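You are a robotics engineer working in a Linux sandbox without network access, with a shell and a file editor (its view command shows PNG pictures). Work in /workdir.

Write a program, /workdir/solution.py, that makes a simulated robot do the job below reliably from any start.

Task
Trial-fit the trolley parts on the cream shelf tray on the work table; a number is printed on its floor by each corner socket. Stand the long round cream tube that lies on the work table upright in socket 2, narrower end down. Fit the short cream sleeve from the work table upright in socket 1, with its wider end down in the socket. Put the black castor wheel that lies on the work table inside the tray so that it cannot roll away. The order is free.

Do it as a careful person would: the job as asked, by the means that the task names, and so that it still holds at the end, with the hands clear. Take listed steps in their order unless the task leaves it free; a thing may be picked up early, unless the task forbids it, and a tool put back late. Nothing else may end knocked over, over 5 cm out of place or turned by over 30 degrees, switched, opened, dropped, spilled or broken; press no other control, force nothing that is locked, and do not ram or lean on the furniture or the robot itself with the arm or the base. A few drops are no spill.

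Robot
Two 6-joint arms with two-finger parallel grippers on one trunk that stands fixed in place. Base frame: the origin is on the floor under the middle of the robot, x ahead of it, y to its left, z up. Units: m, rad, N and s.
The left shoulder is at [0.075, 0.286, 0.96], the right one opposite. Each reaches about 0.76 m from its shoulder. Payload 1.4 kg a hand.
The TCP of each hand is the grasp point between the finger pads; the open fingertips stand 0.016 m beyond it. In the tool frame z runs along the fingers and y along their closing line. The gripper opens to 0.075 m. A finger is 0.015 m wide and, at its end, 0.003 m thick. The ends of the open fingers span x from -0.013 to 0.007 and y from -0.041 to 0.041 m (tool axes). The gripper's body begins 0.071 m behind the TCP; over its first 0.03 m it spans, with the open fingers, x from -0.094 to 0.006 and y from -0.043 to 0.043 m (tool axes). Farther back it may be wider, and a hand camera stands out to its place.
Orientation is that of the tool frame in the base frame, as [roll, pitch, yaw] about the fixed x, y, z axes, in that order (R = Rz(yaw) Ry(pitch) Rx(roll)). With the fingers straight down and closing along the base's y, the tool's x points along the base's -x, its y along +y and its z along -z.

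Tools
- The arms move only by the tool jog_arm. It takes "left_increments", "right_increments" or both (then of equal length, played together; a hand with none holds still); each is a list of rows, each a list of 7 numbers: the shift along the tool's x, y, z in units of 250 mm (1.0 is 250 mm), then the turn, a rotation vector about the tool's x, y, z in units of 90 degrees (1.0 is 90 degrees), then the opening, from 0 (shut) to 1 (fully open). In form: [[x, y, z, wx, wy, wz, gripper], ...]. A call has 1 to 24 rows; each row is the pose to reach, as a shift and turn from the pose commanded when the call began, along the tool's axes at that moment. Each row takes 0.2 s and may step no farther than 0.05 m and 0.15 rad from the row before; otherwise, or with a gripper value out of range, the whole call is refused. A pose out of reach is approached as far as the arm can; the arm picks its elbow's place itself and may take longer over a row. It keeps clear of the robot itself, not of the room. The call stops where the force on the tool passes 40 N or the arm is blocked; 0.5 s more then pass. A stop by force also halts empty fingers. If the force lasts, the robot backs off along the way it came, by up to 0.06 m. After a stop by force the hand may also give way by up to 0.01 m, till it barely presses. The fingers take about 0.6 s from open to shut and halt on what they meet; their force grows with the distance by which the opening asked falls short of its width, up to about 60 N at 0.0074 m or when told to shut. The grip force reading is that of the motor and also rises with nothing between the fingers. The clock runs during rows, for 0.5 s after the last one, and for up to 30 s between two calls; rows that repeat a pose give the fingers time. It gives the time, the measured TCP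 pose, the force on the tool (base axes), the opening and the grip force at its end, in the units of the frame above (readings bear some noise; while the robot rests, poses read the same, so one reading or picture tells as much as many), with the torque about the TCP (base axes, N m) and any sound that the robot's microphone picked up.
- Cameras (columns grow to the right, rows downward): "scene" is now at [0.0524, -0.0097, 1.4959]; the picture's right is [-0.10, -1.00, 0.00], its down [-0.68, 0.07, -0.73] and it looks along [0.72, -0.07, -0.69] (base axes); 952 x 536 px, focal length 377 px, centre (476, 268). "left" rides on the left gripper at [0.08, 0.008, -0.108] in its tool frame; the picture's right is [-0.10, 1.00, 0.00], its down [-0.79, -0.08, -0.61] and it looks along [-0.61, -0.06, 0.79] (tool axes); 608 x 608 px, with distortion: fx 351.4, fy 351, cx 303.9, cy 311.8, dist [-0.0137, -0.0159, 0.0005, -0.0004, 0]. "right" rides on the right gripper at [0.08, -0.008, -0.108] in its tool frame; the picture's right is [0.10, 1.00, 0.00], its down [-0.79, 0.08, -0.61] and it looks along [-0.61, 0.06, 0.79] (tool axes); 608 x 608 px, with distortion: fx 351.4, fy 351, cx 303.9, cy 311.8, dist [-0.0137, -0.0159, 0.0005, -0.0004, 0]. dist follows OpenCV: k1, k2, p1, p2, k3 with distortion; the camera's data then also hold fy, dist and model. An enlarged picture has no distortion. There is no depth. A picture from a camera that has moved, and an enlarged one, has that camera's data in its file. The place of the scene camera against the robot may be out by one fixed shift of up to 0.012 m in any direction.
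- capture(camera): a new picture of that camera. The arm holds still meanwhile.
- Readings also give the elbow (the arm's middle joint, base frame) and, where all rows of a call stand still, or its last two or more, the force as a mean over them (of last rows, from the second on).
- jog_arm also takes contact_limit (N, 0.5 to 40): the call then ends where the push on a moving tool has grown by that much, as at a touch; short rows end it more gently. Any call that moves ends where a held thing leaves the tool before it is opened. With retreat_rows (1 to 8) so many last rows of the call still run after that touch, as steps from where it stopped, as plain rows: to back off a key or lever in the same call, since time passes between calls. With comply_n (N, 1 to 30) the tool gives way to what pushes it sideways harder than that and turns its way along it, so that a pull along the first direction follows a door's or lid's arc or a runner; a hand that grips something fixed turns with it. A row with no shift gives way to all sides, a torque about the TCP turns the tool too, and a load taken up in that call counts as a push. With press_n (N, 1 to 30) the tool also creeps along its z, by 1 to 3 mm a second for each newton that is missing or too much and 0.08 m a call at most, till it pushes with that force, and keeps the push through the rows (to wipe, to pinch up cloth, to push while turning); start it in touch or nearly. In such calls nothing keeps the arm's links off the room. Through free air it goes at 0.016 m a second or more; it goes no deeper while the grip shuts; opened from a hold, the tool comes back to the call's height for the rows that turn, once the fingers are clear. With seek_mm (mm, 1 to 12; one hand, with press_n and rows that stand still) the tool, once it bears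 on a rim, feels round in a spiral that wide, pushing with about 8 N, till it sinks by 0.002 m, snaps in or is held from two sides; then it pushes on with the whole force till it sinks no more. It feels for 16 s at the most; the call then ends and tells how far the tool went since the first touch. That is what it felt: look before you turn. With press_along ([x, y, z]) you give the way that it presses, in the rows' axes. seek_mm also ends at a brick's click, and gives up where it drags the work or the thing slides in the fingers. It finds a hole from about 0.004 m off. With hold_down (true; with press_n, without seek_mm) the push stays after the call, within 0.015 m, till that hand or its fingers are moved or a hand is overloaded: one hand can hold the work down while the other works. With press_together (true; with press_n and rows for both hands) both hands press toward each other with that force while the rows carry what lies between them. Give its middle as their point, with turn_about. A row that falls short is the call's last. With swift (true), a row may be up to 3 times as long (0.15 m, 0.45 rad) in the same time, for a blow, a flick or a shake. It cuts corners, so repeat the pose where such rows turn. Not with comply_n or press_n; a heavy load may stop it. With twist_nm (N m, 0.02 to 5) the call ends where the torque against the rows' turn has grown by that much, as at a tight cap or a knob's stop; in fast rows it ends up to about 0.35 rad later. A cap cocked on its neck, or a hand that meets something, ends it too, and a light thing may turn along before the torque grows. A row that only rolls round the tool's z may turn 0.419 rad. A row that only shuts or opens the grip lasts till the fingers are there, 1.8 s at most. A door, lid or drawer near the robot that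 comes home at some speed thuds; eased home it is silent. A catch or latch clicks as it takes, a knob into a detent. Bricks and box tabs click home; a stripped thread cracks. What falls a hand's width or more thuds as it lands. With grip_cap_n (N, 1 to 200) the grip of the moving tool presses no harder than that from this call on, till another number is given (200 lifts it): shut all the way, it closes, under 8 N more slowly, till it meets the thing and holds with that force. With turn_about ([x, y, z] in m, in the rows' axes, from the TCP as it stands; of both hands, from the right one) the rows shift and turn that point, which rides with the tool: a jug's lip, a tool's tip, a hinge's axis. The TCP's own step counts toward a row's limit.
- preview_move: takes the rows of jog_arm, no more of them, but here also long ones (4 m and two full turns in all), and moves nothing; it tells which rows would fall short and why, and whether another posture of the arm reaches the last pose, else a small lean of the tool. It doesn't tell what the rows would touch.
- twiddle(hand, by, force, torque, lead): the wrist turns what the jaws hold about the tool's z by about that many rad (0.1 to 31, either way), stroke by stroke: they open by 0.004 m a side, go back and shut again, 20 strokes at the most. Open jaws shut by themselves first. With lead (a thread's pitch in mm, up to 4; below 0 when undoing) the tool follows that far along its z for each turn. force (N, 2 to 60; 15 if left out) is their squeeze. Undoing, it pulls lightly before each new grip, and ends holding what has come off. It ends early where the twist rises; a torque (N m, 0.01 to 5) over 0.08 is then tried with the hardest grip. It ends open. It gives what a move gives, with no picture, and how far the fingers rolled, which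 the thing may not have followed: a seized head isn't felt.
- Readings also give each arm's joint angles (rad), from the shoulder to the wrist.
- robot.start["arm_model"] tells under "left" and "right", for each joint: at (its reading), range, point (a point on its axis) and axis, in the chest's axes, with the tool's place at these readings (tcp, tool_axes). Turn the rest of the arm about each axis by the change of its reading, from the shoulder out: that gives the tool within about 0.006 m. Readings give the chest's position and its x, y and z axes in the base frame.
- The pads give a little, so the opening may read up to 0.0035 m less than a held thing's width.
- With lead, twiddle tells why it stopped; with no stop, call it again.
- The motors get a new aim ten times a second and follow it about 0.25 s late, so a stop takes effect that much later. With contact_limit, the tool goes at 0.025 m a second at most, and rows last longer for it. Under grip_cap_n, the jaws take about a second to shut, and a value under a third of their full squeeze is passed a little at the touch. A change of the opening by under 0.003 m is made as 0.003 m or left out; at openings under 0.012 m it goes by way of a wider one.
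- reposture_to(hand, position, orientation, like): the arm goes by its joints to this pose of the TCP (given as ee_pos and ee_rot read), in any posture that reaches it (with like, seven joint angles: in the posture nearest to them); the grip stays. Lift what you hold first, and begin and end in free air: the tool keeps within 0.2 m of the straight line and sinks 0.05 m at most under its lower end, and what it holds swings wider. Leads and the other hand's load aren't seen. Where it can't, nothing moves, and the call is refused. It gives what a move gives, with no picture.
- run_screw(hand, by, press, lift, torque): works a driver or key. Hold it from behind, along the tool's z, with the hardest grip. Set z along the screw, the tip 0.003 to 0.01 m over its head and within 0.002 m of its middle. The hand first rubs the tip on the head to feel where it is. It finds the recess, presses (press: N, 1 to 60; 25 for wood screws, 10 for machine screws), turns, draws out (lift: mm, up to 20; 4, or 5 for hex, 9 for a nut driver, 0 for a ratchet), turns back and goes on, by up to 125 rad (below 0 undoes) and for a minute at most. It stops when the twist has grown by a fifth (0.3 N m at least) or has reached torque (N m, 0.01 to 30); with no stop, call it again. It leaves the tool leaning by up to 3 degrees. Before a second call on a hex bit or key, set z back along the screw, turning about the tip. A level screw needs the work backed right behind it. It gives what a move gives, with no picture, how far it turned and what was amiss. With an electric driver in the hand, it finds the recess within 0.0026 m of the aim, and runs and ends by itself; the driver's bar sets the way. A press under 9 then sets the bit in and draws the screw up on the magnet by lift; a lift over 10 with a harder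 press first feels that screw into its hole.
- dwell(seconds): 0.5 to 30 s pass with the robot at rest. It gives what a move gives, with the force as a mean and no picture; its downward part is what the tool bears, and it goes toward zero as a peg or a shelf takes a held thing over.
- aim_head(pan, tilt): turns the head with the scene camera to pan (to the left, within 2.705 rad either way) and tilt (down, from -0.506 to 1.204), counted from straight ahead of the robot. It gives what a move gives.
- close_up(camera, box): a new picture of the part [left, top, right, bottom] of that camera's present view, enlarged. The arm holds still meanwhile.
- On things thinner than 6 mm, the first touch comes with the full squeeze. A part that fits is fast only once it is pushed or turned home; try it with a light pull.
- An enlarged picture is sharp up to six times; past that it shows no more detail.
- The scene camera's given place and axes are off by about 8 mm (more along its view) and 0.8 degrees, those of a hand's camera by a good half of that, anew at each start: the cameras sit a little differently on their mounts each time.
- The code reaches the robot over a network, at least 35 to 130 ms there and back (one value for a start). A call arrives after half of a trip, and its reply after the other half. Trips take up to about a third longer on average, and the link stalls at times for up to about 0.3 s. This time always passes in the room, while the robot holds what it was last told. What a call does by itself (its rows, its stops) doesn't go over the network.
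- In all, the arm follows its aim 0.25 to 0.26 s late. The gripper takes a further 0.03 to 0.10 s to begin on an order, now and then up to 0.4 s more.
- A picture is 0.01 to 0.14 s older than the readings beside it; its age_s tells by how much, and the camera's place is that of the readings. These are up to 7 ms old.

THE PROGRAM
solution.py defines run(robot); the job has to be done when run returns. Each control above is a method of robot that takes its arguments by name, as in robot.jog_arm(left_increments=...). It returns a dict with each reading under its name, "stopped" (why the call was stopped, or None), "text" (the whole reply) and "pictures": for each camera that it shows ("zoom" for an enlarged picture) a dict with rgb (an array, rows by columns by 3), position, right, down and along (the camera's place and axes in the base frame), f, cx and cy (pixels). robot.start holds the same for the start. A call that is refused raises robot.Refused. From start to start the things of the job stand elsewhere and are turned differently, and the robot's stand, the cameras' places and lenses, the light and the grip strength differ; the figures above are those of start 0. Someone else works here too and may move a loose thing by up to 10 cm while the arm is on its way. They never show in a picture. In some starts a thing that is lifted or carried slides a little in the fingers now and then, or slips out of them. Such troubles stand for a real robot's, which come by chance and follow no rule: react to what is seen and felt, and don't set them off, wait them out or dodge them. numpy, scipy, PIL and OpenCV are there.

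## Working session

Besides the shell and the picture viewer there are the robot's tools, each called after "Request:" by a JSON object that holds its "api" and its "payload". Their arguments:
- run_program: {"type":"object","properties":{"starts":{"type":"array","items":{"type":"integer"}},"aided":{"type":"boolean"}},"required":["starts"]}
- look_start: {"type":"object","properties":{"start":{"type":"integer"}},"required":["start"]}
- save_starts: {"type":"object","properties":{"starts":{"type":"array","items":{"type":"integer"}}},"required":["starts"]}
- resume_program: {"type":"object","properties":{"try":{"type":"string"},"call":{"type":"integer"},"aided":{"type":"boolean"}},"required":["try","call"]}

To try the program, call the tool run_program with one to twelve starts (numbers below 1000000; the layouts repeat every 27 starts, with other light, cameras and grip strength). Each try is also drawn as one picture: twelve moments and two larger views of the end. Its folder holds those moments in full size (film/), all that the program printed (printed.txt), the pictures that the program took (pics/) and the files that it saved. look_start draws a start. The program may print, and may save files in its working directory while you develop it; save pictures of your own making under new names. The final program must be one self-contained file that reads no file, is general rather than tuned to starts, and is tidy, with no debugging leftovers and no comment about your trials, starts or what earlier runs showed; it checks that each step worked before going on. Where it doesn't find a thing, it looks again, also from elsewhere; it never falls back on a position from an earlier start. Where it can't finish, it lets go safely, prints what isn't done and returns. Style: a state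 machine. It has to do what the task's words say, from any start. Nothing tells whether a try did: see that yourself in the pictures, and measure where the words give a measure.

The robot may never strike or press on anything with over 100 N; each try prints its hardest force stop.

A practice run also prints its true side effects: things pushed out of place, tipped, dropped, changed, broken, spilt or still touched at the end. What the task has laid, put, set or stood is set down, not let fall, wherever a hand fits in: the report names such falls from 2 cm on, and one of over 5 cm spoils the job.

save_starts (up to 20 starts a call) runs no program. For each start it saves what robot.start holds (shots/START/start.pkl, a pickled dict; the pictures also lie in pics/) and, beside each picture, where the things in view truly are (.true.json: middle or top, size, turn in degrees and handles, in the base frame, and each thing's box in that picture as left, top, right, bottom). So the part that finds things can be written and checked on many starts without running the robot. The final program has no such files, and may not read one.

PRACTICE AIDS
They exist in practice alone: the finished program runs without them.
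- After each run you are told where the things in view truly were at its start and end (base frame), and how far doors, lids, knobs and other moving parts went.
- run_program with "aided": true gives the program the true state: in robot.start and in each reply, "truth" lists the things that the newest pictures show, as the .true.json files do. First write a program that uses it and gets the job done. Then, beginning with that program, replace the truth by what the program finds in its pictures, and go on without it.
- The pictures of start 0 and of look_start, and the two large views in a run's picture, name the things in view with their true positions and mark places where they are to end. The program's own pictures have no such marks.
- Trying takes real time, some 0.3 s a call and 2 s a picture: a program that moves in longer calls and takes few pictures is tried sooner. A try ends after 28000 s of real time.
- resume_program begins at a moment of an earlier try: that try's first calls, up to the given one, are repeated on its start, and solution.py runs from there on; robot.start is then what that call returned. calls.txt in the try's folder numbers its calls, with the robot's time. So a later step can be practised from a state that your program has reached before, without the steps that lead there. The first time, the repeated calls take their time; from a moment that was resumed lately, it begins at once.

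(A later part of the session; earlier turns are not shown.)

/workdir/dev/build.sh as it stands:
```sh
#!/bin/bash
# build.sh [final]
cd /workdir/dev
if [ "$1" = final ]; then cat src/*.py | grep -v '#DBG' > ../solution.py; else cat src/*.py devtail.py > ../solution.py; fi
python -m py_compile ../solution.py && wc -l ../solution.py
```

```bash
cd /workdir; sed -n 255,392p runs/048_start1025/log.txt | cut -c1-170 | grep -v 'cand\|sockets\|lower'
```

```text
[191] tray [509.8, 87.2, 805.0] 86.2 0.81 {1: 0, 2: 1, 3: 2, 4: 3} from home [2.9, -7.0, 0.0] 7.9 true [0.521, 0.091, 0.771]
[191]    castor wheel [392.2, 78.8, 792.4] q 0.72 lean 0.6 head 118.7 err [-9.8, -2.2, 0.4] None DONE 
[191]    short sleeve [748.3, -94.1, 811.1] q 0.66 lean 0.6 head -14.3 err [-9.7, -2.1, 0.1] 0 DONE [-0.2, 0.1, -20.9]
[191]    trolley post [442.5, -274.6, 777.2] q 0.82 lean 90.3 head -33.7 err [-9.5, -3.6, 0.2] 90  [-469.1, -415.4, -27.0]
[191] == CHOOSE
[191] move long tube PICK left [0.08 0.   2.3  0.5  0.  ] [285.0, 385.0, 777.5] [0.1, -0.3, 93.7] False
[191] == PICK
[192].    jog 24 [241.2, 59.2, -42.3] miss [-3.9, -5.2, 0.3] [-0.4, 0.1, -0.4]
[193].    jog 24 [249.4, -208.1, -50.2] miss [-3.7, -1.3, 0.4] [-5.3, 0.2, -0.1]
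[194].    jog 24 [-10.9, -393.2, -56.2] miss [0.3, -1.1, 2.7] [3.5, -3.2, 0.2]
[195].    jog 14 [-157.8, -185.1, -32.1] miss [0.9, -0.2, 2.4] [1.1, -3.4, 0.8]
[196]   sight Round (0.8, [-15.6, -8.0, -4.0], [-0.5, -3.1, -0.5])
[196]   off 0.08 [-11.8, -8.0, -6.0] [-1.7, -2.7, 0.8]
[197].    jog 3 [-0.0, -9.7, 12.1] miss [-1.8, 2.6, -6.8] [-0.9, 4.7, 1.2]
[198]   sight Round (0.78, [-0.3, -1.5, 0.0], [-0.0, -0.2, -0.0])
[198]   off 0.08 [-6.9, -2.5, -3.5] [-1.1, -0.7, 0.2]
[199].    jog 5 [25.9, -20.5, -26.5] miss [0.2, -4.7, 8.6] [-1.4, 2.5, 1.3]
[200].    jog 2 [-0.2, 4.7, -8.6] miss [1.2, -2.7, 3.0] [-1.6, 4.7, 0.4]
[201]   sight Round (0.79, [-0.9, 3.2, 0.7], [-0.1, -0.0, -0.1])
[201]   off 0.035 [2.9, 5.0, 1.2] [0.6, 0.2, -0.1]
[202].    jog 5 [21.0, -8.1, -29.0] miss [-1.1, 1.2, -0.1] [-4.3, 6.5, 1.1]
[203]   sight Round (0.78, [-0.5, 1.2, 0.2], [-0.3, 1.0, -0.3])
[203]   off 0.0 [-0.8, 1.5, 2.2] [0.5, 0.6, 0.9]
[204].    jog 1 [0.0, 0.0, 0.0] miss [1.0, -0.9, -0.6] [1.2, -2.1, 1.5]
[205].    jog 8 [0.0, 0.0, 80.0] miss [-2.6, 6.9, -26.5] [-0.9, 0.8, -2.3]
[206]   held (0.83, [70.1, 0.3, -39.4], [0.1, -3.3, 0.1]) 0.0338
[206] == SET_DOWN
[206].   way [856.3, 885.5] height error 13.7
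[207].    jog 5 [-1.0, 2.0, 38.9] miss [-0.4, -1.1, 5.1] [-0.6, 1.8, -2.4]
[208]   held (0.8, [70.1, 0.3, -39.3], [0.0, 0.0, 0.0]) 0.0338
[209].    jog 13 [0.4, 1.2, -70.0] miss [1.7, -4.5, 18.7] [0.0, -0.4, 1.0]
[209]   above [1.7, -4.5, 33.7] [0.0, -0.4, 1.0]
[210].    jog 4 [0.0, 0.0, -8.0] miss [0.1, 0.3, -1.1] [-2.4, 1.8, 0.9]
[211].    jog 4 [0.0, 0.0, -8.0] miss [-0.3, -0.5, -0.1] [3.2, -5.1, 0.6]
[212].    jog 4 [0.0, 0.0, -8.0] miss [0.4, -0.2, 1.1] [-1.6, -0.3, 1.6]
[213].    jog 4 [0.0, 0.0, -8.0] miss [-0.1, -0.2, 0.3] [-0.8, 0.1, 0.9]
[214].    jog 4 [0.0, 0.0, -8.0] miss [1.1, -2.4, 7.9] [-1.3, 2.3, 2.6]
[215].    jog 4 [0.0, 0.0, -8.0] miss [1.4, -2.6, 8.1] [-2.1, 2.4, 3.9]
[216].    jog 3 [0.0, 0.0, 17.4] miss [-0.6, 1.0, -17.1] [-3.0, 4.2, 0.0]
[216]   down [3.7, -9.1, 2.2] [-3.0, 4.2, 0.0]
[216] == RELEASE
[217]   release long tube ([0.452, -0.27, 0.779], 89)
[218].    jog 1 [0.0, 0.0, 0.0] miss [0.2, 0.2, -0.1] [0.7, -0.8, 0.9]
[219]   released ([0.452, -0.271, 0.778], 90)
[220].    jog 8 [-43.6, 30.6, 59.7] miss [2.4, 1.6, -9.1] [5.8, -10.5, 0.2]
[220] == SURVEY
[221].    jog 24 [206.1, 375.4, 56.2] miss [-3.1, -0.3, 0.2] [5.7, -2.1, 1.0]
[222].    jog 24 [-136.5, 337.6, 48.9] miss [-4.5, 0.7, 0.7] [5.4, 1.7, 2.1]
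[223].    jog 24 [-279.3, 79.7, 39.6] miss [-6.0, 1.8, 2.2] [1.0, 3.9, 1.2]
[224].    jog 14 [-114.4, -57.9, 17.0] miss [-7.2, 1.2, 1.8] [0.0, 2.9, 1.8]
[233] tray [509.9, 87.2, 805.0] 86.2 0.82 {1: 0, 2: 1, 3: 2, 4: 3} from home [2.9, -7.0, 0.0] 7.9 true [0.521, 0.091, 0.771]
[233]    castor wheel [392.9, 78.7, 791.5] q 0.66 lean 0.6 head 114.3 err [-9.1, -2.3, -0.5] None DONE 
[233]    short sleeve [748.4, -94.1, 811.1] q 0.66 lean 0.6 head -18.2 err [-9.6, -2.1, 0.1] 0 DONE [-0.2, 0.1, -20.9]
[233]    trolley post [443.4, -275.7, 776.2] q 0.8 lean 90.1 head -33.2 err [-8.6, -4.7, -1.8] 90  [-469.1, -417.7, -28.5]
[233] == CHOOSE
[233] move long tube PICK left [0.04 0.   2.09 1.5  0.  ] [320.0, 385.0, 777.5] [0.1, -0.1, 123.2] False
[233] == PICK
[234].    jog 24 [239.3, 51.7, -30.5] miss [-1.0, -5.3, 1.3] [-1.0, -0.2, -0.8]
[235].    jog 24 [240.0, -203.0, -45.3] miss [-3.0, -3.0, 4.9] [-7.9, -0.7, -1.8]
[236].    jog 24 [-8.1, -378.1, -58.1] miss [-1.7, -2.0, 9.2] [-1.8, 1.6, 1.4]
[237].    jog 15 [-164.1, -190.8, -38.6] miss [-1.0, -1.3, 7.9] [-1.9, 4.1, 0.0]
[238]   sight Round (0.83, [-13.5, -10.0, -8.1], [0.3, -0.8, 0.5])
[238]   off 0.08 [-8.8, -8.5, -1.8] [-0.2, -0.7, -0.3]
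[239].    jog 3 [1.2, -10.8, 5.9] miss [0.9, -1.3, 0.0] [-1.8, 7.3, -0.7]
[240]   sight Round (0.82, [0.3, -0.4, -0.5], [0.1, 0.0, 0.1])
[240]   off 0.08 [1.6, 0.1, -1.3] [0.5, 0.0, -0.2]
[241].    jog 5 [17.2, -11.1, -38.7] miss [-2.3, -1.8, -0.2] [-3.0, 7.0, -0.6]
[242]   sight Round (0.81, [-1.6, 3.7, 1.5], [-0.1, -0.1, -0.2])
[242]   off 0.035 [-2.4, 6.5, 1.7] [-0.3, 0.1, -0.1]
[243].    jog 2 [6.0, 3.9, -0.3] miss [0.2, -0.3, -5.3] [1.9, -3.2, 0.5]
[244]   sight Round (0.8, [-0.5, 0.1, -0.7], [0.0, 0.0, 0.0])
[244]   off 0.035 [-2.9, 0.3, -5.4] [-0.3, 0.1, 0.1]
[245].    jog 4 [14.6, -9.3, -24.2] miss [0.5, -0.4, 6.8] [-2.9, 5.1, 1.4]
[246].    jog 2 [-0.5, 0.4, -6.8] miss [-0.4, -0.1, 1.8] [-1.9, 2.3, 1.1]
[247]   sight Round (0.82, [0.2, 1.0, 0.1], [-0.0, -0.0, -0.1])
[247]   off 0.0 [0.8, 1.3, 1.8] [0.0, -0.0, 0.2]
[248].    jog 1 [0.0, 0.0, 0.0] miss [0.2, -0.4, -0.1] [-3.6, 4.0, 1.2]
[249] TEXT stopped in row 8 (left hand): the held thing left the tool; the commanded pose is now the measured one
[249].    jog 8 [-5.9, 10.8, 80.0] miss [-0.6, 4.5, -19.7] [0.8, -1.8, -1.4]
[249] TROUBLE the long tube left the fingers
[249] == RECOVER
[250].    jog 1 [0.0, 0.0, 0.0] miss [-0.3, 0.1, -0.7] [-2.0, 1.9, -0.4]
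[251].    jog 4 [-11.1, 6.7, 21.3] miss [2.0, -0.1, -6.0] [4.5, -6.8, 0.3]
[252].    jog 8 [-17.6, 10.7, 74.3] miss [-1.6, 2.0, -2.5] [0.2, 1.9, -1.3]
[252] == SURVEY
[253].    jog 24 [202.8, 347.3, 37.4] miss [-2.6, -0.9, 1.2] [10.5, -4.9, 4.5]
[254].    jog 24 [-112.4, 324.4, 26.4] miss [-3.3, -0.1, -4.8] [3.0, 0.6, 1.4]
[255].    jog 24 [-260.1, 98.1, 12.9] miss [-4.3, 0.7, -7.3] [1.3, 3.6, 1.6]
[256].    jog 16 [-131.8, -53.0, 0.6] miss [-4.1, -0.5, -6.5] [-0.8, 3.5, 1.7]
[266] tray [509.8, 87.2, 805.0] 86.2 0.81 {1: 0, 2: 1, 3: 2, 4: 3} from home [2.9, -7.0, 0.0] 7.9 true [0.521, 0.091, 0.771]
[266]    castor wheel [391.0, 78.6, 794.8] q 0.68 lean 0.6 head 123.0 err [-11.0, -2.4, 2.8] None DONE 
[266]    short sleeve [748.4, -94.1, 811.1] q 0.66 lean 0.6 head -16.6 err [-9.6, -2.1, 0.1] 0 DONE [-0.2, 0.1, -20.9]
[266]    trolley post [430.5, -257.3, 777.4] q 0.81 lean 90.2 head -33.7 err [-9.5, -4.3, -0.6] 90  [-481.3, -398.2, -26.9]
[266] == CHOOSE
[266] move long tube PICK left [0.08 0.   2.09 0.5  0.  ] [320.0, 350.0, 777.5] [0.1, -0.2, 108.7] False
[266] == PICK
[267].    jog 24 [236.0, 53.6, -28.4] miss [-3.0, -4.4, 1.9] [-2.7, -3.8, -1.2]
[268].    jog 24 [242.2, -197.8, -43.1] miss [-6.5, -1.6, 4.0] [-5.9, 0.0, -1.7]
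[269].    jog 24 [1.3, -378.0, -55.6] miss [-2.3, -0.4, 5.2] [-0.3, 0.9, 0.3]
[270].    jog 15 [-158.4, -196.3, -37.0] miss [-1.6, -1.4, 4.0] [-2.4, 7.6, -0.9]
[271]   sight Round (0.82, [-15.1, -7.7, -3.3], [0.5, -3.3, 0.8])
[271]   off 0.08 [-11.1, -6.3, -3.6] [-1.7, -2.6, -0.9]
[272].    jog 3 [3.6, -9.8, 8.2] miss [0.8, 0.6, -5.6] [0.9, -3.8, 1.0]
[273]   sight Round (0.81, [-0.2, 0.0, -0.6], [-0.0, -0.1, -0.0])
[273]   off 0.08 [-2.5, -0.9, -5.7] [-0.1, -0.5, -0.4]
[274].    jog 5 [17.6, -12.8, -32.8] miss [-2.5, -0.1, 6.3] [-2.6, 6.3, 0.4]
[275].    jog 2 [2.5, 0.1, -6.3] miss [1.8, -0.4, 0.7] [-4.1, 6.4, -0.3]
[276]   sight Round (0.8, [-1.1, 2.7, 0.5], [-0.1, 0.0, -0.2])
[276]   off 0.035 [0.7, 2.2, 0.3] [0.1, 0.2, 0.2]
[277].    jog 4 [15.3, -7.5, -31.0] miss [-0.9, 1.0, -0.3] [-3.8, 6.2, 1.6]
[278]   sight Round (0.8, [-0.4, 0.7, 0.1], [0.0, -0.0, 0.0])
[278]   off 0.0 [-1.7, 0.4, 0.5] [-0.1, 0.1, 0.2]
[279].    jog 1 [0.0, 0.0, 0.0] miss [0.9, -2.0, 1.2] [-0.4, -0.3, 0.4]
[280].    jog 8 [-7.7, 13.2, 80.0] miss [-1.5, 4.5, -23.7] [1.5, -5.3, -2.3]
[281]   held (0.73, [68.8, -0.2, -37.8], [-0.2, 0.4, -0.3]) 0.0341
[281] == SET_DOWN
[281].   way [855.7, 877.3, 896.6, 913.3, 927.0, 927.8, 924.5, 921.0, 917.3, 913.2, 908.9, 904.3, 899.4, 894.3, 888.9, 883.2, 877.3, 872.7] height error 13.0
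[282].    jog 24 [4.8, 147.2, 75.4] miss [-2.2, -2.0, 5.4] [4.6, -7.1, 0.4]
[283].    jog 24 [78.7, 284.7, -24.7] miss [-2.0, -4.5, 0.1] [3.4, -1.5, -1.5]
[284].    jog 21 [-93.6, 193.8, -27.9] miss [0.4, -7.1, -5.1] [1.6, 0.8, -0.3]
[285]   held (0.83, [64.4, 0.7, -46.0], [0.4, 6.7, 0.6]) 0.0338
[286].    jog 14 [-0.3, 7.8, -59.9] miss [2.4, 2.1, 3.3] [0.3, 0.5, 1.9]
```

```bash
cd /workdir; dev/build.sh
```

```text
2080 ../solution.py
```

Request:
{"api": "run_program", "payload": {"starts": [3001,3003,3005,3008,3010,3013,3016,3019], "aided": true}}

```text
start 3001: the program ran to its end; ended at 293 s after 173 calls; force stops 0; side effects: none; picture: runs/049_start3001/film.png
truly, at the start (base frame, m): trolley post middle [0.552, -0.321, 0.777], turned -124.0 degrees; shelf tray socket number 2 top [0.552, -0.123, 0.785], turned -68.0 degrees; castor middle [0.396, -0.335, 0.768], turned 140.0 degrees; shelf tray top [0.72, 0.125, 0.771], turned -68.0 degrees; short sleeve middle [0.342, 0.265, 0.787], turned -152.0 degrees; shelf tray socket number 1 top [0.426, 0.182, 0.785], turned -68.0 degrees; castor wheel middle [0.373, -0.352, 0.799], turned to 57.9 degrees (shut 0.0, open 360.0); castor wheel middle [0.363, -0.359, 0.778], turned to 58.6 degrees (shut 0.0, open 360.0); castor swivel middle [0.374, -0.35, 0.784], turned to -8.3 degrees (shut 0.0, open 360.0)
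truly, at the end (base frame, m): trolley post middle [0.55, -0.12, 0.955], turned -171.0 degrees; shelf tray socket number 2 top [0.55, -0.12, 0.785], turned -68.0 degrees; castor middle [0.616, 0.063, 0.792], turned 143.0 degrees; shelf tray top [0.721, 0.126, 0.771], turned -68.0 degrees; short sleeve middle [0.428, 0.186, 0.811], turned -156.0 degrees; shelf tray socket number 1 top [0.428, 0.186, 0.785], turned -68.0 degrees
truly, parts that move: castor wheel turns from 0 (shut) to 360 (open) degrees: 57.9 at the start, 57.9 to 58.7 on the way, 57.9 at the end; castor swivel turns from 0 (shut) to 360 (open) degrees: -8.3 at the start, -8.5 to -8.3 on the way, -8.4 at the end; castor wheel turns from 0 (shut) to 360 (open) degrees: 58.7 at the start, 57.9 to 58.7 on the way, 57.9 at the end; castor wheel turns from 0 (shut) to 360 (open) degrees: 58.7 at the start, 57.9 to 58.7 on the way, 57.9 at the end; castor wheel turns from 0 (shut) to 360 (open) degrees: 58.7 at the start, 57.9 to 58.7 on the way, 57.9 at the end; castor wheel turns from 0 (shut) to 360 (open) degrees: 58.7 at the start, 57.9 to 58.7 on the way, 57.9 at the end; castor wheel turns from 0 (shut) to 360 (open) degrees: 58.7 at the start, 57.9 to 58.7 on the way, 57.9 at the end; castor wheel turns from 0 (shut) to 360 (open) degrees: 58.7 at the start, 57.9 to 58.7 on the way, 57.9 at the end
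All three parts are in place.

start 3003: the program ran to its end; ended at 534 s after 330 calls; force stops 0; side effects: none; picture: runs/049_start3003/film.png
truly, at the start (base frame, m): trolley post middle [0.652, -0.321, 0.777], turned -124.0 degrees; shelf tray socket number 2 top [0.525, -0.095, 0.785], turned -87.0 degrees; castor middle [0.496, -0.335, 0.768], turned 140.0 degrees; shelf tray top [0.764, 0.085, 0.771], turned -87.0 degrees; shelf tray socket number 1 top [0.504, 0.234, 0.785], turned -87.0 degrees; castor wheel middle [0.473, -0.352, 0.799], turned to 57.9 degrees (shut 0.0, open 360.0); castor wheel middle [0.463, -0.359, 0.778], turned to 58.6 degrees (shut 0.0, open 360.0); castor swivel middle [0.474, -0.35, 0.784], turned to -8.3 degrees (shut 0.0, open 360.0)
truly, at the end (base frame, m): trolley post middle [0.524, -0.096, 0.955], turned 25.0 degrees; shelf tray socket number 2 top [0.524, -0.096, 0.785], turned -87.0 degrees; castor middle [0.628, 0.151, 0.792], turned 126.0 degrees; shelf tray top [0.764, 0.083, 0.771], turned -87.0 degrees; short sleeve middle [0.505, 0.234, 0.811], turned 64.0 degrees; shelf tray socket number 1 top [0.505, 0.234, 0.785], turned -87.0 degrees
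truly, parts that move: castor wheel turns from 0 (shut) to 360 (open) degrees: 57.9 at the start, 57.9 to 58.6 on the way, 57.9 at the end; castor swivel turns from 0 (shut) to 360 (open) degrees: -8.3 at the start, -9.2 to -8.3 on the way, -9.2 at the end; castor wheel turns from 0 (shut) to 360 (open) degrees: 58.5 at the start, 57.9 to 58.5 on the way, 57.9 at the end; castor wheel turns from 0 (shut) to 360 (open) degrees: 57.7 at the start, 57.7 to 57.9 on the way, 57.9 at the end; castor wheel turns from 0 (shut) to 360 (open) degrees: 57.7 at the start, 57.7 to 57.9 on the way, 57.9 at the end; castor wheel turns from 0 (shut) to 360 (open) degrees: 57.7 at the start, 57.7 to 57.9 on the way, 57.9 at the end; castor wheel turns from 0 (shut) to 360 (open) degrees: 57.7 at the start, 57.7 to 57.9 on the way, 57.9 at the end; castor wheel turns from 0 (shut) to 360 (open) degrees: 57.7 at the start, 57.7 to 57.9 on the way, 57.9 at the end
carry_to_socket: the long tube left the fingers
All three parts are in place.

start 3005: the program ran to its end; ended at 425 s after 243 calls; force stops 0; side effects: none; picture: runs/049_start3005/film.png
truly, at the start (base frame, m): trolley post middle [0.452, -0.371, 0.777], turned -124.0 degrees; shelf tray socket number 2 top [0.824, -0.171, 0.785], turned -5.0 degrees; castor middle [0.296, -0.385, 0.768], turned 140.0 degrees; shelf tray top [0.681, 0.092, 0.771], turned -5.0 degrees; short sleeve middle [0.398, 0.243, 0.787], turned -77.0 degrees; shelf tray socket number 1 top [0.496, -0.143, 0.785], turned -5.0 degrees; castor wheel middle [0.273, -0.402, 0.799], turned to 57.9 degrees (shut 0.0, open 360.0); castor wheel middle [0.263, -0.409, 0.778], turned to 58.6 degrees (shut 0.0, open 360.0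); castor swivel middle [0.274, -0.4, 0.784], turned to -8.3 degrees (shut 0.0, open 360.0)
truly, at the end (base frame, m): trolley post middle [0.845, -0.185, 0.955], turned 19.0 degrees; shelf tray socket number 2 top [0.845, -0.185, 0.785], turned -5.0 degrees; castor middle [0.673, -0.059, 0.779], turned 76.0 degrees; shelf tray top [0.704, 0.08, 0.771], turned -5.0 degrees; short sleeve middle [0.517, -0.154, 0.811], turned -114.0 degrees; shelf tray socket number 1 top [0.517, -0.154, 0.785], turned -5.0 degrees
truly, parts that move: castor wheel turns from 0 (shut) to 360 (open) degrees: 57.9 at the start, 57.9 to 58.7 on the way, 57.9 at the end; castor swivel turns from 0 (shut) to 360 (open) degrees: -8.3 at the start, -8.4 to -8.3 on the way, -8.3 at the end; castor wheel turns from 0 (shut) to 360 (open) degrees: 58.7 at the start, 57.9 to 58.7 on the way, 57.9 at the end; castor wheel turns from 0 (shut) to 360 (open) degrees: 58.7 at the start, 57.9 to 58.7 on the way, 57.9 at the end; castor wheel turns from 0 (shut) to 360 (open) degrees: 58.7 at the start, 57.9 to 58.7 on the way, 57.9 at the end; castor wheel turns from 0 (shut) to 360 (open) degrees: 58.7 at the start, 57.9 to 58.7 on the way, 57.9 at the end; castor wheel turns from 0 (shut) to 360 (open) degrees: 58.7 at the start, 57.9 to 58.7 on the way, 57.9 at the end; castor wheel turns from 0 (shut) to 360 (open) degrees: 58.7 at the start, 57.9 to 58.7 on the way, 57.9 at the end
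pick: the short sleeve isn't where it was seen
All three parts are in place.

start 3008: the program ran to its end; ended at 325 s after 241 calls; force stops 0; side effects: none; picture: runs/049_start3008/film.png
truly, at the start (base frame, m): trolley post middle [0.552, -0.371, 0.777], turned -124.0 degrees; shelf tray socket number 2 top [0.434, 0.01, 0.785], turned -116.0 degrees; castor middle [0.396, -0.385, 0.768], turned 140.0 degrees; shelf tray top [0.731, 0.047, 0.771], turned -116.0 degrees; short sleeve middle [0.402, 0.41, 0.787], turned 30.0 degrees; castor wheel middle [0.373, -0.402, 0.799], turned to 57.9 degrees (shut 0.0, open 360.0); castor wheel middle [0.363, -0.409, 0.778], turned to 58.6 degrees (shut 0.0, open 360.0); castor swivel middle [0.374, -0.4, 0.784], turned to -8.3 degrees (shut 0.0, open 360.0)
truly, at the end (base frame, m): trolley post middle [0.434, 0.011, 0.955], turned -15.0 degrees; shelf tray socket number 2 top [0.434, 0.011, 0.785], turned -116.0 degrees; castor middle [0.61, 0.062, 0.792], turned 159.0 degrees; shelf tray top [0.731, 0.047, 0.771], turned -116.0 degrees; short sleeve middle [0.581, 0.306, 0.811], turned 10.0 degrees; shelf tray socket number 1 top [0.581, 0.306, 0.785], turned -116.0 degrees
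truly, parts that move: castor wheel turns from 0 (shut) to 360 (open) degrees: 57.9 at the start, 57.9 to 58.6 on the way, 57.9 at the end; castor swivel turns from 0 (shut) to 360 (open) degrees: -8.3 at the start, -8.6 to -8.3 on the way, -8.6 at the end; castor wheel turns from 0 (shut) to 360 (open) degrees: 58.4 at the start, 57.9 to 58.4 on the way, 57.9 at the end; castor wheel turns from 0 (shut) to 360 (open) degrees: 58.4 at the start, 57.9 to 58.4 on the way, 57.9 at the end; castor wheel turns from 0 (shut) to 360 (open) degrees: 58.4 at the start, 57.9 to 58.4 on the way, 57.9 at the end; castor wheel turns from 0 (shut) to 360 (open) degrees: 58.4 at the start, 57.9 to 58.4 on the way, 57.9 at the end; castor wheel turns from 0 (shut) to 360 (open) degrees: 58.4 at the start, 57.9 to 58.4 on the way, 57.9 at the end; castor wheel turns from 0 (shut) to 360 (open) degrees: 58.4 at the start, 57.9 to 58.4 on the way, 57.9 at the end
pick: the castor wheel isn't where it was seen
Not done: castor wheel.

start 3010: the program ran to its end; ended at 538 s after 321 calls; force stops 0; side effects: none; picture: runs/049_start3010/film.png
truly, at the start (base frame, m): trolley post middle [0.402, -0.321, 0.777], turned -124.0 degrees; castor middle [0.246, -0.335, 0.768], turned 140.0 degrees; shelf tray top [0.555, 0.034, 0.771], turned 91.0 degrees; short sleeve middle [0.463, 0.339, 0.787], turned -26.0 degrees; shelf tray socket number 1 top [0.807, -0.129, 0.785], turned 91.0 degrees; castor wheel middle [0.223, -0.352, 0.799], turned to 57.9 degrees (shut 0.0, open 360.0); castor swivel middle [0.224, -0.35, 0.784], turned to -8.3 degrees (shut 0.0, open 360.0); castor wheel middle [0.213, -0.359, 0.778], turned to 58.6 degrees (shut 0.0, open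 360.0); shelf tray middle [0.555, 0.034, 0.783], turned 91.0 degrees
truly, at the end (base frame, m): trolley post middle [0.785, 0.228, 0.955], turned -31.0 degrees; shelf tray socket number 2 top [0.785, 0.228, 0.785], turned 93.0 degrees; castor middle [0.448, 0.051, 0.792], turned 163.0 degrees; shelf tray top [0.543, 0.052, 0.771], turned 93.0 degrees; short sleeve middle [0.8, -0.102, 0.811], turned -102.0 degrees; shelf tray socket number 1 top [0.8, -0.102, 0.785], turned 93.0 degrees
truly, parts that move: castor wheel turns from 0 (shut) to 360 (open) degrees: 57.9 at the start, 57.9 to 58.6 on the way, 57.9 at the end; castor swivel turns from 0 (shut) to 360 (open) degrees: -8.3 at the start, -8.3 to -8.2 on the way, -8.2 at the end; castor wheel turns from 0 (shut) to 360 (open) degrees: 58.7 at the start, 57.9 to 58.7 on the way, 57.9 at the end; castor wheel turns from 0 (shut) to 360 (open) degrees: 58.8 at the start, 57.9 to 58.8 on the way, 57.9 at the end; castor wheel turns from 0 (shut) to 360 (open) degrees: 58.8 at the start, 57.9 to 58.8 on the way, 57.9 at the end; castor wheel turns from 0 (shut) to 360 (open) degrees: 58.8 at the start, 57.9 to 58.8 on the way, 57.9 at the end; castor wheel turns from 0 (shut) to 360 (open) degrees: 58.8 at the start, 57.9 to 58.8 on the way, 57.9 at the end; castor wheel turns from 0 (shut) to 360 (open) degrees: 58.8 at the start, 57.9 to 58.8 on the way, 57.9 at the end
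pick: the short sleeve isn't where it was seen
All three parts are in place.

start 3013: the program ran to its end; ended at 493 s after 299 calls; force stops 0; side effects: none; picture: runs/049_start3013/film.png
truly, at the start (base frame, m): trolley post middle [0.452, -0.171, 0.777], turned -124.0 degrees; shelf tray socket number 2 top [0.811, 0.313, 0.785], turned 81.0 degrees; castor middle [0.296, -0.185, 0.768], turned 140.0 degrees; shelf tray top [0.539, 0.187, 0.771], turned 81.0 degrees; short sleeve middle [0.518, 0.468, 0.787], turned -87.0 degrees; shelf tray socket number 1 top [0.762, -0.014, 0.785], turned 81.0 degrees; castor wheel middle [0.273, -0.202, 0.799], turned to 57.9 degrees (shut 0.0, open 360.0); shelf tray middle [0.539, 0.187, 0.783], turned 81.0 degrees; castor wheel middle [0.263, -0.209, 0.778], turned to 58.6 degrees (shut 0.0, open 360.0); castor swivel middle [0.274, -0.2, 0.784], turned to -8.3 degrees (shut 0.0, open 360.0)
truly, at the end (base frame, m): trolley post middle [0.809, 0.31, 0.955], turned 11.0 degrees; shelf tray socket number 2 top [0.809, 0.31, 0.785], turned 81.0 degrees; castor middle [0.428, 0.168, 0.792], turned 158.0 degrees; shelf tray top [0.535, 0.187, 0.771], turned 81.0 degrees; short sleeve middle [0.756, -0.016, 0.811], turned -141.0 degrees; shelf tray socket number 1 top [0.756, -0.016, 0.785], turned 81.0 degrees
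truly, parts that move: castor wheel turns from 0 (shut) to 360 (open) degrees: 57.9 at the start, 57.9 to 58.6 on the way, 58.6 at the end; castor swivel turns from 0 (shut) to 360 (open) degrees: -8.3 at the start, -8.3 to -7.9 on the way, -7.9 at the end; castor wheel turns from 0 (shut) to 360 (open) degrees: 57.9 at the start, 57.9 to 58.7 on the way, 58.7 at the end; castor wheel turns from 0 (shut) to 360 (open) degrees: 57.9 at the start, 57.9 to 58.6 on the way, 58.6 at the end; castor wheel turns from 0 (shut) to 360 (open) degrees: 57.9 at the start, 57.9 to 58.6 on the way, 58.6 at the end; castor wheel turns from 0 (shut) to 360 (open) degrees: 57.9 at the start, 57.9 to 58.6 on the way, 58.6 at the end; castor wheel turns from 0 (shut) to 360 (open) degrees: 57.9 at the start, 57.9 to 58.6 on the way, 58.6 at the end; castor wheel turns from 0 (shut) to 360 (open) degrees: 57.9 at the start, 57.9 to 58.6 on the way, 58.6 at the end
All three parts are in place.

start 3016: the program ran to its end; ended at 628 s after 382 calls; force stops 0; side effects: none; picture: runs/049_start3016/film.png
truly, at the start (base frame, m): trolley post middle [0.402, -0.321, 0.777], turned -124.0 degrees; shelf tray socket number 2 top [0.788, 0.2, 0.785], turned 88.0 degrees; castor middle [0.246, -0.335, 0.768], turned 140.0 degrees; shelf tray top [0.534, 0.042, 0.771], turned 88.0 degrees; short sleeve middle [0.467, 0.313, 0.787], turned -90.0 degrees; shelf tray socket number 1 top [0.78, -0.13, 0.785], turned 88.0 degrees; castor wheel middle [0.223, -0.352, 0.799], turned to 57.9 degrees (shut 0.0, open 360.0); castor swivel middle [0.224, -0.35, 0.784], turned to -8.3 degrees (shut 0.0, open 360.0); castor wheel middle [0.213, -0.359, 0.778], turned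 to 58.6 degrees (shut 0.0, open 360.0); shelf tray middle [0.534, 0.042, 0.783], turned 88.0 degrees
truly, at the end (base frame, m): trolley post middle [0.777, 0.209, 0.955], turned -45.0 degrees; shelf tray socket number 2 top [0.777, 0.209, 0.785], turned 90.0 degrees; castor middle [0.446, 0.03, 0.792], turned 171.0 degrees; shelf tray top [0.527, 0.044, 0.771], turned 90.0 degrees; short sleeve middle [0.778, -0.121, 0.811], turned -135.0 degrees; shelf tray socket number 1 top [0.778, -0.121, 0.785], turned 90.0 degrees
truly, parts that move: castor wheel turns from 0 (shut) to 360 (open) degrees: 57.9 at the start, 57.9 to 58.6 on the way, 57.9 at the end; castor swivel turns from 0 (shut) to 360 (open) degrees: -8.3 at the start, -8.3 to -8.3 on the way, -8.3 at the end; castor wheel turns from 0 (shut) to 360 (open) degrees: 61.4 at the start, 58 to 61.4 on the way, 58 at the end; castor wheel turns from 0 (shut) to 360 (open) degrees: 61.4 at the start, 58 to 61.4 on the way, 58 at the end; castor wheel turns from 0 (shut) to 360 (open) degrees: 61.4 at the start, 58 to 61.4 on the way, 58 at the end; castor wheel turns from 0 (shut) to 360 (open) degrees: 61.4 at the start, 58 to 61.4 on the way, 58 at the end; castor wheel turns from 0 (shut) to 360 (open) degrees: 61.4 at the start, 58 to 61.4 on the way, 58 at the end; castor wheel turns from 0 (shut) to 360 (open) degrees: 61.4 at the start, 58 to 61.4 on the way, 58 at the end
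pick: the long tube left the fingers
All three parts are in place.

start 3019: the program ran to its end; ended at 309 s after 194 calls; force stops 0; side effects: none; picture: runs/049_start3019/film.png
truly, at the start (base frame, m): trolley post middle [0.602, -0.321, 0.777], turned -124.0 degrees; shelf tray socket number 2 top [0.432, -0.139, 0.785], turned -89.0 degrees; castor middle [0.446, -0.335, 0.768], turned 140.0 degrees; shelf tray top [0.678, 0.032, 0.771], turned -89.0 degrees; short sleeve middle [0.587, 0.291, 0.787], turned 45.0 degrees; castor wheel middle [0.423, -0.352, 0.799], turned to 57.9 degrees (shut 0.0, open 360.0); castor wheel middle [0.413, -0.359, 0.778], turned to 58.6 degrees (shut 0.0, open 360.0); castor swivel middle [0.424, -0.35, 0.784], turned to -8.3 degrees (shut 0.0, open 360.0)
truly, at the end (base frame, m): trolley post middle [0.433, -0.137, 0.955], turned 33.0 degrees; shelf tray socket number 2 top [0.433, -0.137, 0.785], turned -89.0 degrees; castor middle [0.578, 0.021, 0.792], turned 146.0 degrees; shelf tray top [0.679, 0.033, 0.771], turned -89.0 degrees; short sleeve middle [0.426, 0.193, 0.811], turned 13.0 degrees; shelf tray socket number 1 top [0.426, 0.193, 0.785], turned -89.0 degrees
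truly, parts that move: castor wheel turns from 0 (shut) to 360 (open) degrees: 57.9 at the start, 57.9 to 58.6 on the way, 57.9 at the end; castor swivel turns from 0 (shut) to 360 (open) degrees: -8.3 at the start, -8.4 to -8.3 on the way, -8.4 at the end; castor wheel turns from 0 (shut) to 360 (open) degrees: 58.7 at the start, 58 to 58.7 on the way, 58 at the end; castor wheel turns from 0 (shut) to 360 (open) degrees: 58.3 at the start, 58 to 58.3 on the way, 58 at the end; castor wheel turns from 0 (shut) to 360 (open) degrees: 58.3 at the start, 58 to 58.3 on the way, 58 at the end; castor wheel turns from 0 (shut) to 360 (open) degrees: 58.3 at the start, 58 to 58.3 on the way, 58 at the end; castor wheel turns from 0 (shut) to 360 (open) degrees: 58.3 at the start, 58 to 58.3 on the way, 58 at the end; castor wheel turns from 0 (shut) to 360 (open) degrees: 58.3 at the start, 58 to 58.3 on the way, 58 at the end
All three parts are in place.
```

```bash
cd /workdir; grep -v 'jog\|lower' runs/049_start3008/log.txt | cut -c1-170 | grep -n 'castor\|==\ S[UE][RA]\|TROUBLE\|Wheel\|way' | head -70
```

```text
3:[0] == SURVEY
5:[12].    cand castor wheel [(0.66, np.True_), (0.64, np.True_)]
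6:[13].    cand castor wheel [(0.31, np.True_), (0.3, np.True_)]
7:[14].    cand castor wheel [(0.47, np.True_), (0.4, np.True_)]
8:[15].    cand castor wheel [(0.16, np.True_), (0.15, np.True_)]
9:[16].    cand castor wheel [(0.31, np.True_), (0.26, np.True_)]
13:[19]    castor wheel [373.4, -402.5, 792.1] q 0.66 lean 27.1 head 30.8 err [5.4, 2.5, 3.1] None  
17:[19] move castor wheel PICK right [0.   0.   0.79 0.8  1.  ] [565.0, 35.0, 792.0] [7.3, -26.5, -30.2] False
19:[22]   sight Wheel (0.86, [1.9, -11.8, -6.2], [3.2, -1.8, -3.2])
21:[24]   sight Wheel (0.83, [4.0, 2.4, -0.8], [2.9, -2.0, -2.9])
23:[26]   sight Wheel (0.72, [3.7, 2.5, 1.2], [2.9, 2.5, -3.0])
25:[28]   sight Wheel (0.77, [-0.3, 0.1, -0.6], [3.0, 0.9, -3.0])
28:[30].   way [827.9, 833.7, 839.6, 845.6, 851.8, 858.2, 865.0, 872.3, 874.2, 874.2, 874.2, 874.2] height error 3.3
32:[39]   release castor wheel ([0.582, 0.033, 0.793], [0.01, 0.04, 1.0])
34:[42] == SURVEY
36:[52].    cand castor wheel [(0.69, np.True_), (0.18, np.True_)]
41:[57]    castor wheel [590.1, 32.1, 794.0] q 0.69 lean 0.6 head 48.0 err [8.1, 1.1, 2.0] None DONE 
59:[69].   way [882.8, 891.5, 899.1, 905.6, 911.0, 915.3, 918.4, 920.5, 921.4] height error -8.1
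96:[105] == SURVEY
98:[115].    cand castor wheel [(0.74, np.True_), (0.71, np.True_)]
101:[117]    castor wheel [590.1, 31.7, 793.2] q 0.74 lean 0.6 head 48.0 err [8.1, -0.3, 1.2] None DONE 
121:[133].   way [856.8, 882.0, 903.9, 922.2, 917.8, 896.7, 880.2, 868.4, 861.3, 858.9, 861.1, 867.5, 877.9, 891.9, 908.9] height error -2.3
148:[162] == SURVEY
150:[173].    cand castor wheel [(0.41, np.True_), (0.41, np.True_)]
151:[174].    cand castor wheel [(0.3, np.True_), (0.3, np.True_)]
152:[175].    cand castor wheel [(0.31, np.True_), (0.26, np.True_)]
153:[175].    cand castor wheel [(0.3, np.True_), (0.24, np.True_)]
154:[176].    cand castor wheel [(0.48, np.True_), (0.45, np.True_)]
155:[177].    cand castor wheel [(0.44, np.True_), (0.43, np.True_)]
157:[184].    cand castor wheel [(0.51, np.True_), (0.51, np.True_)]
158:[185].    cand castor wheel [(0.28, np.True_), (0.25, np.True_)]
159:[186].    cand castor wheel [(0.33, np.True_), (0.32, np.True_)]
160:[187].    cand castor wheel [(0.36, np.True_), (0.35, np.True_)]
161:[187].    cand castor wheel [(0.51, np.True_), (0.45, np.True_)]
162:[188].    cand castor wheel [(0.34, np.True_), (0.33, np.True_)]
164:[195].    cand castor wheel [(0.28, np.True_), (0.28, np.True_)]
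165:[196].    cand castor wheel [(0.31, np.True_), (0.3, np.True_)]
166:[197].    cand castor wheel [(0.41, np.True_), (0.41, np.True_)]
167:[198].    cand castor wheel [(0.52, np.True_), (0.51, np.True_)]
168:[199].    cand castor wheel [(0.41, np.True_), (0.37, np.True_)]
169:[200].    cand castor wheel [(0.41, np.True_), (0.37, np.True_)]
171:[200]    castor wheel [241.0, -722.8, 785.5] q 0.52 lean 85.3 head -1.5 err [-341.0, -754.8, -6.5] None  
175:[200] move castor wheel PICK right [0.   0.   0.79 0.8  1.  ] [565.0, 35.0, 792.0] [0.0, 0.0, -88.5] False
177:[203]   sight Wheel (0.44, [-15.4, -10.7, -9.8], [-5.7, -0.6, -6.2])
178:[203] TROUBLE the castor wheel isn't where it was seen
180:[206] == SURVEY
182:[215].    cand castor wheel [(0.27, np.True_), (0.07, np.True_)]
183:[216].    cand castor wheel [(0.29, np.True_), (0.27, np.True_)]
184:[217].    cand castor wheel [(0.5, np.True_), (0.46, np.True_)]
185:[218].    cand castor wheel [(0.2, np.True_), (0.2, np.True_)]
186:[219].    cand castor wheel [(0.41, np.True_), (0.36, np.True_)]
187:[220].    cand castor wheel [(0.34, np.True_), (0.33, np.True_)]
189:[227].    cand castor wheel [(0.0, np.True_)]
190:[228].    cand castor wheel [(0.34, np.True_), (0.3, np.True_)]
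191:[229].    cand castor wheel [(0.26, np.True_), (0.25, np.True_)]
192:[230].    cand castor wheel [(0.34, np.True_), (0.34, np.True_)]
193:[230].    cand castor wheel [(0.36, np.True_), (0.36, np.True_)]
194:[231].    cand castor wheel [(0.51, np.True_), (0.43, np.True_)]
196:[238].    cand castor wheel [(0.3, np.True_), (0.03, np.True_)]
197:[239].    cand castor wheel [(0.36, np.True_), (0.3, np.True_)]
198:[239].    cand castor wheel [(0.41, np.True_), (0.4, np.True_)]
199:[240].    cand castor wheel [(0.29, np.True_), (0.28, np.True_)]
200:[240].    cand castor wheel [(0.53, np.True_), (0.5, np.True_)]
201:[241].    cand castor wheel [(0.51, np.True_), (0.48, np.True_)]
203:[241]    castor wheel [228.7, -784.2, 795.9] q 0.53 lean 41.1 head -95.4 err [-353.3, -816.2, 3.9] None  grep: warning: stray \ before white space
```

```bash
cd /workdir; for s in 3001 3003 3005 3010 3013 3016 3019; do echo == $s; awk '/move castor/{p=1} p&&/== RELEASE/{p=0} p' runs/049_start$s/log.txt | awk '/jog 1 /{q=1} q' | grep -v 'lower\|jog 4' | cut -c1-190| head -9; grep 'release.* castor' -A2 runs/049_start$s/log.txt | grep releas; done
```

```text
== 3001
[26].    jog 1 [0.0, 0.0, 0.0] miss [-3.0, 0.7, -2.9] [0.2, -0.5, 1.0]
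[27].    jog 5 [0.0, 0.0, 45.0] miss [-2.9, 1.7, -6.6] [0.2, -0.3, -2.8]
[27] == SET_DOWN
[27].   way [829.1, 840.8, 853.9, 868.1, 883.6, 900.4, 918.4, 937.8, 958.4, 940.6, 918.5, 892.6] height error 5.2
[28].    jog 24 [124.1, 222.0, 87.5] miss [1.1, -3.3, 4.2] [1.7, 0.0, -0.6]
[29].    jog 24 [79.5, 170.0, -35.5] miss [0.4, -2.5, 5.1] [-4.0, -3.4, -0.9]
[30].    jog 13 [-0.4, 2.5, -70.1] miss [4.3, 1.6, 6.3] [-0.3, 0.6, 1.8]
[30]   above [4.3, 1.6, 21.3] [-0.3, 0.6, 1.8]
[35].    jog 3 [0.0, 0.0, -5.8] miss [2.5, 1.7, 5.5] [-3.3, -1.6, 3.5]
[37]   release castor wheel ([0.581, 0.038, 0.793], [-0.01, 0.05, 1.0])
[39]   released ([0.58, 0.038, 0.792], [0.0, 0.0, 1.0])
== 3003
[33].    jog 1 [0.0, 0.0, 0.0] miss [-0.5, 0.6, -1.5] [2.9, -1.5, 2.7]
[34].    jog 5 [0.0, 0.0, 45.0] miss [-5.3, 0.1, -13.3] [0.3, -0.7, -2.3]
[34] == SET_DOWN
[34].   way [819.6, 824.0, 828.6, 833.6, 839.0, 844.8, 851.0, 857.8] height error 0.3
[35].    jog 24 [7.9, 139.9, 30.8] miss [1.8, -1.3, 3.8] [4.9, 0.2, -0.9]
[36].    jog 8 [-8.6, 41.0, 11.9] miss [2.2, -0.7, 2.8] [3.2, 0.7, -0.3]
[37].    jog 14 [-2.2, 0.7, -67.8] miss [3.0, 1.1, 9.1] [0.7, -1.1, 1.5]
[37]   above [3.0, 1.1, 24.1] [0.7, -1.1, 1.5]
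[43].    jog 3 [0.0, 0.0, 19.2] miss [-4.6, -2.1, -18.2] [0.7, -0.6, -0.4]
[44]   release castor wheel ([0.474, -0.175, 0.781], [-0.01, 0.02, 1.0])
[46]   released ([0.473, -0.175, 0.781], [0.0, 0.0, 1.0])
[87]   release castor wheel ([0.589, 0.141, 0.793], [-0.04, 0.02, 1.0])
[89]   released ([0.588, 0.141, 0.792], [0.0, 0.0, 1.0])
== 3005
[25].    jog 1 [0.0, 0.0, 0.0] miss [0.0, -0.1, 0.0] [2.0, -1.6, -0.6]
[26].    jog 5 [0.0, 0.0, 45.0] miss [-3.0, 1.5, -0.3] [-0.3, 0.7, -1.1]
[26] == SET_DOWN
[26].   way [834.5, 837.9, 841.3, 844.6, 847.7, 850.7, 853.5, 856.2, 858.9, 861.8, 864.9, 868.6, 872.9, 876.6, 876.6, 876.6, 876.6, 876.6] height error 4.2
[27].    jog 24 [128.8, -127.2, 19.1] miss [-0.3, 3.1, 4.3] [-5.0, 3.0, -0.7]
[28].    jog 24 [131.3, -107.5, 18.9] miss [0.3, 0.9, 7.2] [-9.8, 4.7, -1.2]
[29].    jog 24 [77.1, 606.7, 4.9] miss [0.7, -1.2, -0.4] [-0.3, -1.1, -1.5]
[30].    jog 12 [-0.7, 1.2, -64.6] miss [4.0, 0.5, 14.7] [1.0, 0.5, 1.4]
[30]   above [4.0, 0.5, 29.7] [1.0, 0.5, 1.4]
[38]   release castor wheel ([0.614, -0.032, 0.793], [0.02, -0.03, 1.0])
[40]   released ([0.613, -0.032, 0.792], [0.0, 0.0, 1.0])
== 3010
[31].    jog 1 [0.0, 0.0, 0.0] miss [-0.1, -0.2, 0.0] [2.1, 0.4, -0.1]
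[32].    jog 2 [4.6, 0.0, 2.3] miss [-1.8, 0.2, -0.7] [-1.5, -0.7, 0.4]
[33].    jog 8 [1.8, -0.2, 78.4] miss [-0.5, 0.2, -3.3] [-0.8, -0.3, -2.7]
[33] == SET_DOWN
[33].   way [867.5, 871.5, 874.7, 877.1, 878.9, 880.0, 880.5, 880.3, 879.5, 878.2, 876.4, 874.1] height error 3.0
[34].    jog 24 [164.8, 137.5, 14.0] miss [-0.7, -3.3, 4.9] [-5.5, -2.6, -1.4]
[35].    jog 24 [44.7, 221.4, -7.5] miss [1.3, -3.2, 6.1] [-6.6, -5.6, -2.4]
[36].    jog 13 [-1.3, 3.2, -71.1] miss [2.3, 2.2, 4.2] [0.1, -0.2, 0.8]
[36]   above [2.3, 2.2, 19.2] [0.1, -0.2, 0.8]
[43]   release castor wheel ([0.436, 0.007, 0.793], [0.03, 0.04, 1.0])
[45]   released ([0.435, 0.006, 0.792], [0.0, 0.0, 1.0])
== 3013
[29].    jog 1 [0.0, 0.0, 0.0] miss [0.5, 0.0, -0.6] [0.4, 0.0, 2.8]
[30].    jog 5 [0.0, 0.0, 45.0] miss [-4.7, -2.2, -6.1] [2.7, 0.4, -2.6]
[30] == SET_DOWN
[30].   way [832.5, 847.8, 865.3, 885.0, 906.7, 930.1, 955.2, 937.3, 915.3, 889.4] height error 1.7
[31].    jog 24 [70.9, 251.7, 119.8] miss [0.8, -1.8, 3.8] [-4.4, -5.5, -2.1]
[32].    jog 16 [57.5, 91.2, -73.6] miss [0.7, -1.6, 6.0] [-5.3, -7.2, -1.7]
[33].    jog 13 [-0.7, 1.6, -71.0] miss [2.9, 3.6, 5.4] [0.5, 0.4, 3.0]
[33]   above [2.9, 3.6, 20.4] [0.5, 0.4, 3.0]
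[37].    jog 3 [0.0, 0.0, 12.4] miss [-0.3, -0.7, -11.4] [-1.2, -1.6, 0.8]
[38]   release castor wheel ([0.405, 0.139, 0.793], [-0.01, 0.04, 1.0])
[40]   released ([0.404, 0.137, 0.792], [0.0, 0.0, 1.0])
== 3016
[27].    jog 1 [0.0, 0.0, 0.0] miss [-0.8, -1.3, -0.8] [1.3, -0.3, 1.2]
[28].    jog 8 [0.0, 0.0, 80.0] miss [-1.8, 0.1, -3.6] [-0.3, 0.9, -2.3]
[28] == SET_DOWN
[28].   way [865.4, 869.9, 873.5, 876.5, 878.8, 880.3, 881.3, 881.5, 881.2, 880.4, 879.0, 877.2] height error 4.7
[29].    jog 24 [167.9, 138.2, 16.9] miss [-0.8, -2.8, 2.5] [-2.3, -2.1, 0.1]
[30].    jog 24 [43.9, 224.9, -5.0] miss [0.2, -2.5, 4.0] [-3.3, -4.4, -0.9]
[31].    jog 13 [-0.2, 2.5, -69.0] miss [2.4, 3.1, 4.5] [0.2, -0.4, 1.6]
[31]   above [2.4, 3.1, 19.5] [0.2, -0.4, 1.6]
[35].    jog 3 [0.0, 0.0, -5.9] miss [2.2, 1.9, 5.3] [0.7, 0.6, 4.6]
[38]   release castor wheel ([0.433, -0.002, 0.794], [0.06, 0.08, 1.0])
[40]   released ([0.43, -0.004, 0.792], [0.0, 0.0, 1.0])
== 3019
[22].    jog 1 [0.0, 0.0, 0.0] miss [0.3, -1.4, 3.5] [-5.0, -0.6, -0.3]
[23]   sight Wheel (0.81, [8.5, -14.1, 2.4], [2.1, -1.7, -1.2])
[23]   off 0.08 [8.2, -12.8, 6.0] [-0.1, -0.0, 1.1]
[24].    jog 3 [-0.5, -15.0, -6.3] miss [4.0, 2.1, 2.9] [-1.8, -0.4, 1.2]
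[25]   sight Wheel (0.77, [2.6, -2.0, -1.7], [1.9, -0.5, -1.1])
[25]   off 0.08 [7.2, -1.7, 1.0] [0.1, 0.7, -0.6]
[26].    jog 5 [-3.6, -4.2, -46.3] miss [-2.5, -0.4, 0.0] [-2.5, 1.1, 0.8]
[27]   sight Wheel (0.8, [3.0, 1.4, -0.4], [2.0, -0.0, -1.2])
[27]   off 0.035 [0.6, 0.4, -0.3] [0.1, -0.2, 0.0]
[42]   release castor wheel ([0.543, -0.004, 0.792], [0.0, 0.02, 1.0])
[44]   released ([0.543, -0.004, 0.792], [0.0, 0.0, 1.0])
```

```bash
cd /workdir; ls runs/049_start3008/pics | awk -F_ '$1>=160' | grep -v json | tr '\n' ' '; ls runs/049_start3008/film; grep -n 'aim_head' runs/049_start3008/calls.txt
```

```text
160_right.png 167_right.png 171_right.png 173_right.png 174_zoom.png 176_right.png 177_zoom.png 180_right.png 181_zoom.png 184_right.png 185_zoom.png 187_right.png 188_zoom.png 189_right.png 192_right.png 200_scene.png 201_zoom.png 202_zoom.png 203_zoom.png 204_zoom.png 205_zoom.png 206_zoom.png 207_zoom.png 208_zoom.png 209_zoom.png 211_scene.png 212_zoom.png 213_zoom.png 214_zoom.png 215_zoom.png 216_zoom.png 217_zoom.png 218_zoom.png 219_zoom.png 220_zoom.png 222_scene.png 223_zoom.png 224_zoom.png 225_zoom.png 226_zoom.png 227_zoom.png 228_zoom.png 229_zoom.png 230_zoom.png 231_zoom.png 232_zoom.png 235_right.png 243_scene.png 244_zoom.png 245_zoom.png 246_zoom.png 247_zoom.png 248_zoom.png 249_zoom.png 250_zoom.png 251_zoom.png 252_zoom.png 253_zoom.png 255_scene.png 256_zoom.png 257_zoom.png 258_zoom.png 259_zoom.png 260_zoom.png 261_zoom.png 262_zoom.png 263_zoom.png 264_zoom.png 266_scene.png 267_zoom.png 268_zoom.png 269_zoom.png 270_zoom.png 271_zoom.png 272_zoom.png 273_zoom.png 274_zoom.png 00_0s.png
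01_20s.png
02_45s.png
03_69s.png
04_86s.png
05_110s.png
06_133s.png
07_171s.png
08_213s.png
09_269s.png
10_298s.png
11_325s.png
6:6 20.3 s aim_head
46:46 86.0 s aim_head
109:109 177.7 s aim_head
167:167 271.9 s aim_head
178:178 277.1 s aim_head
189:189 282.6 s aim_head
209:209 311.8 s aim_head
221:221 316.7 s aim_head
232:232 321.8 s aim_head
```

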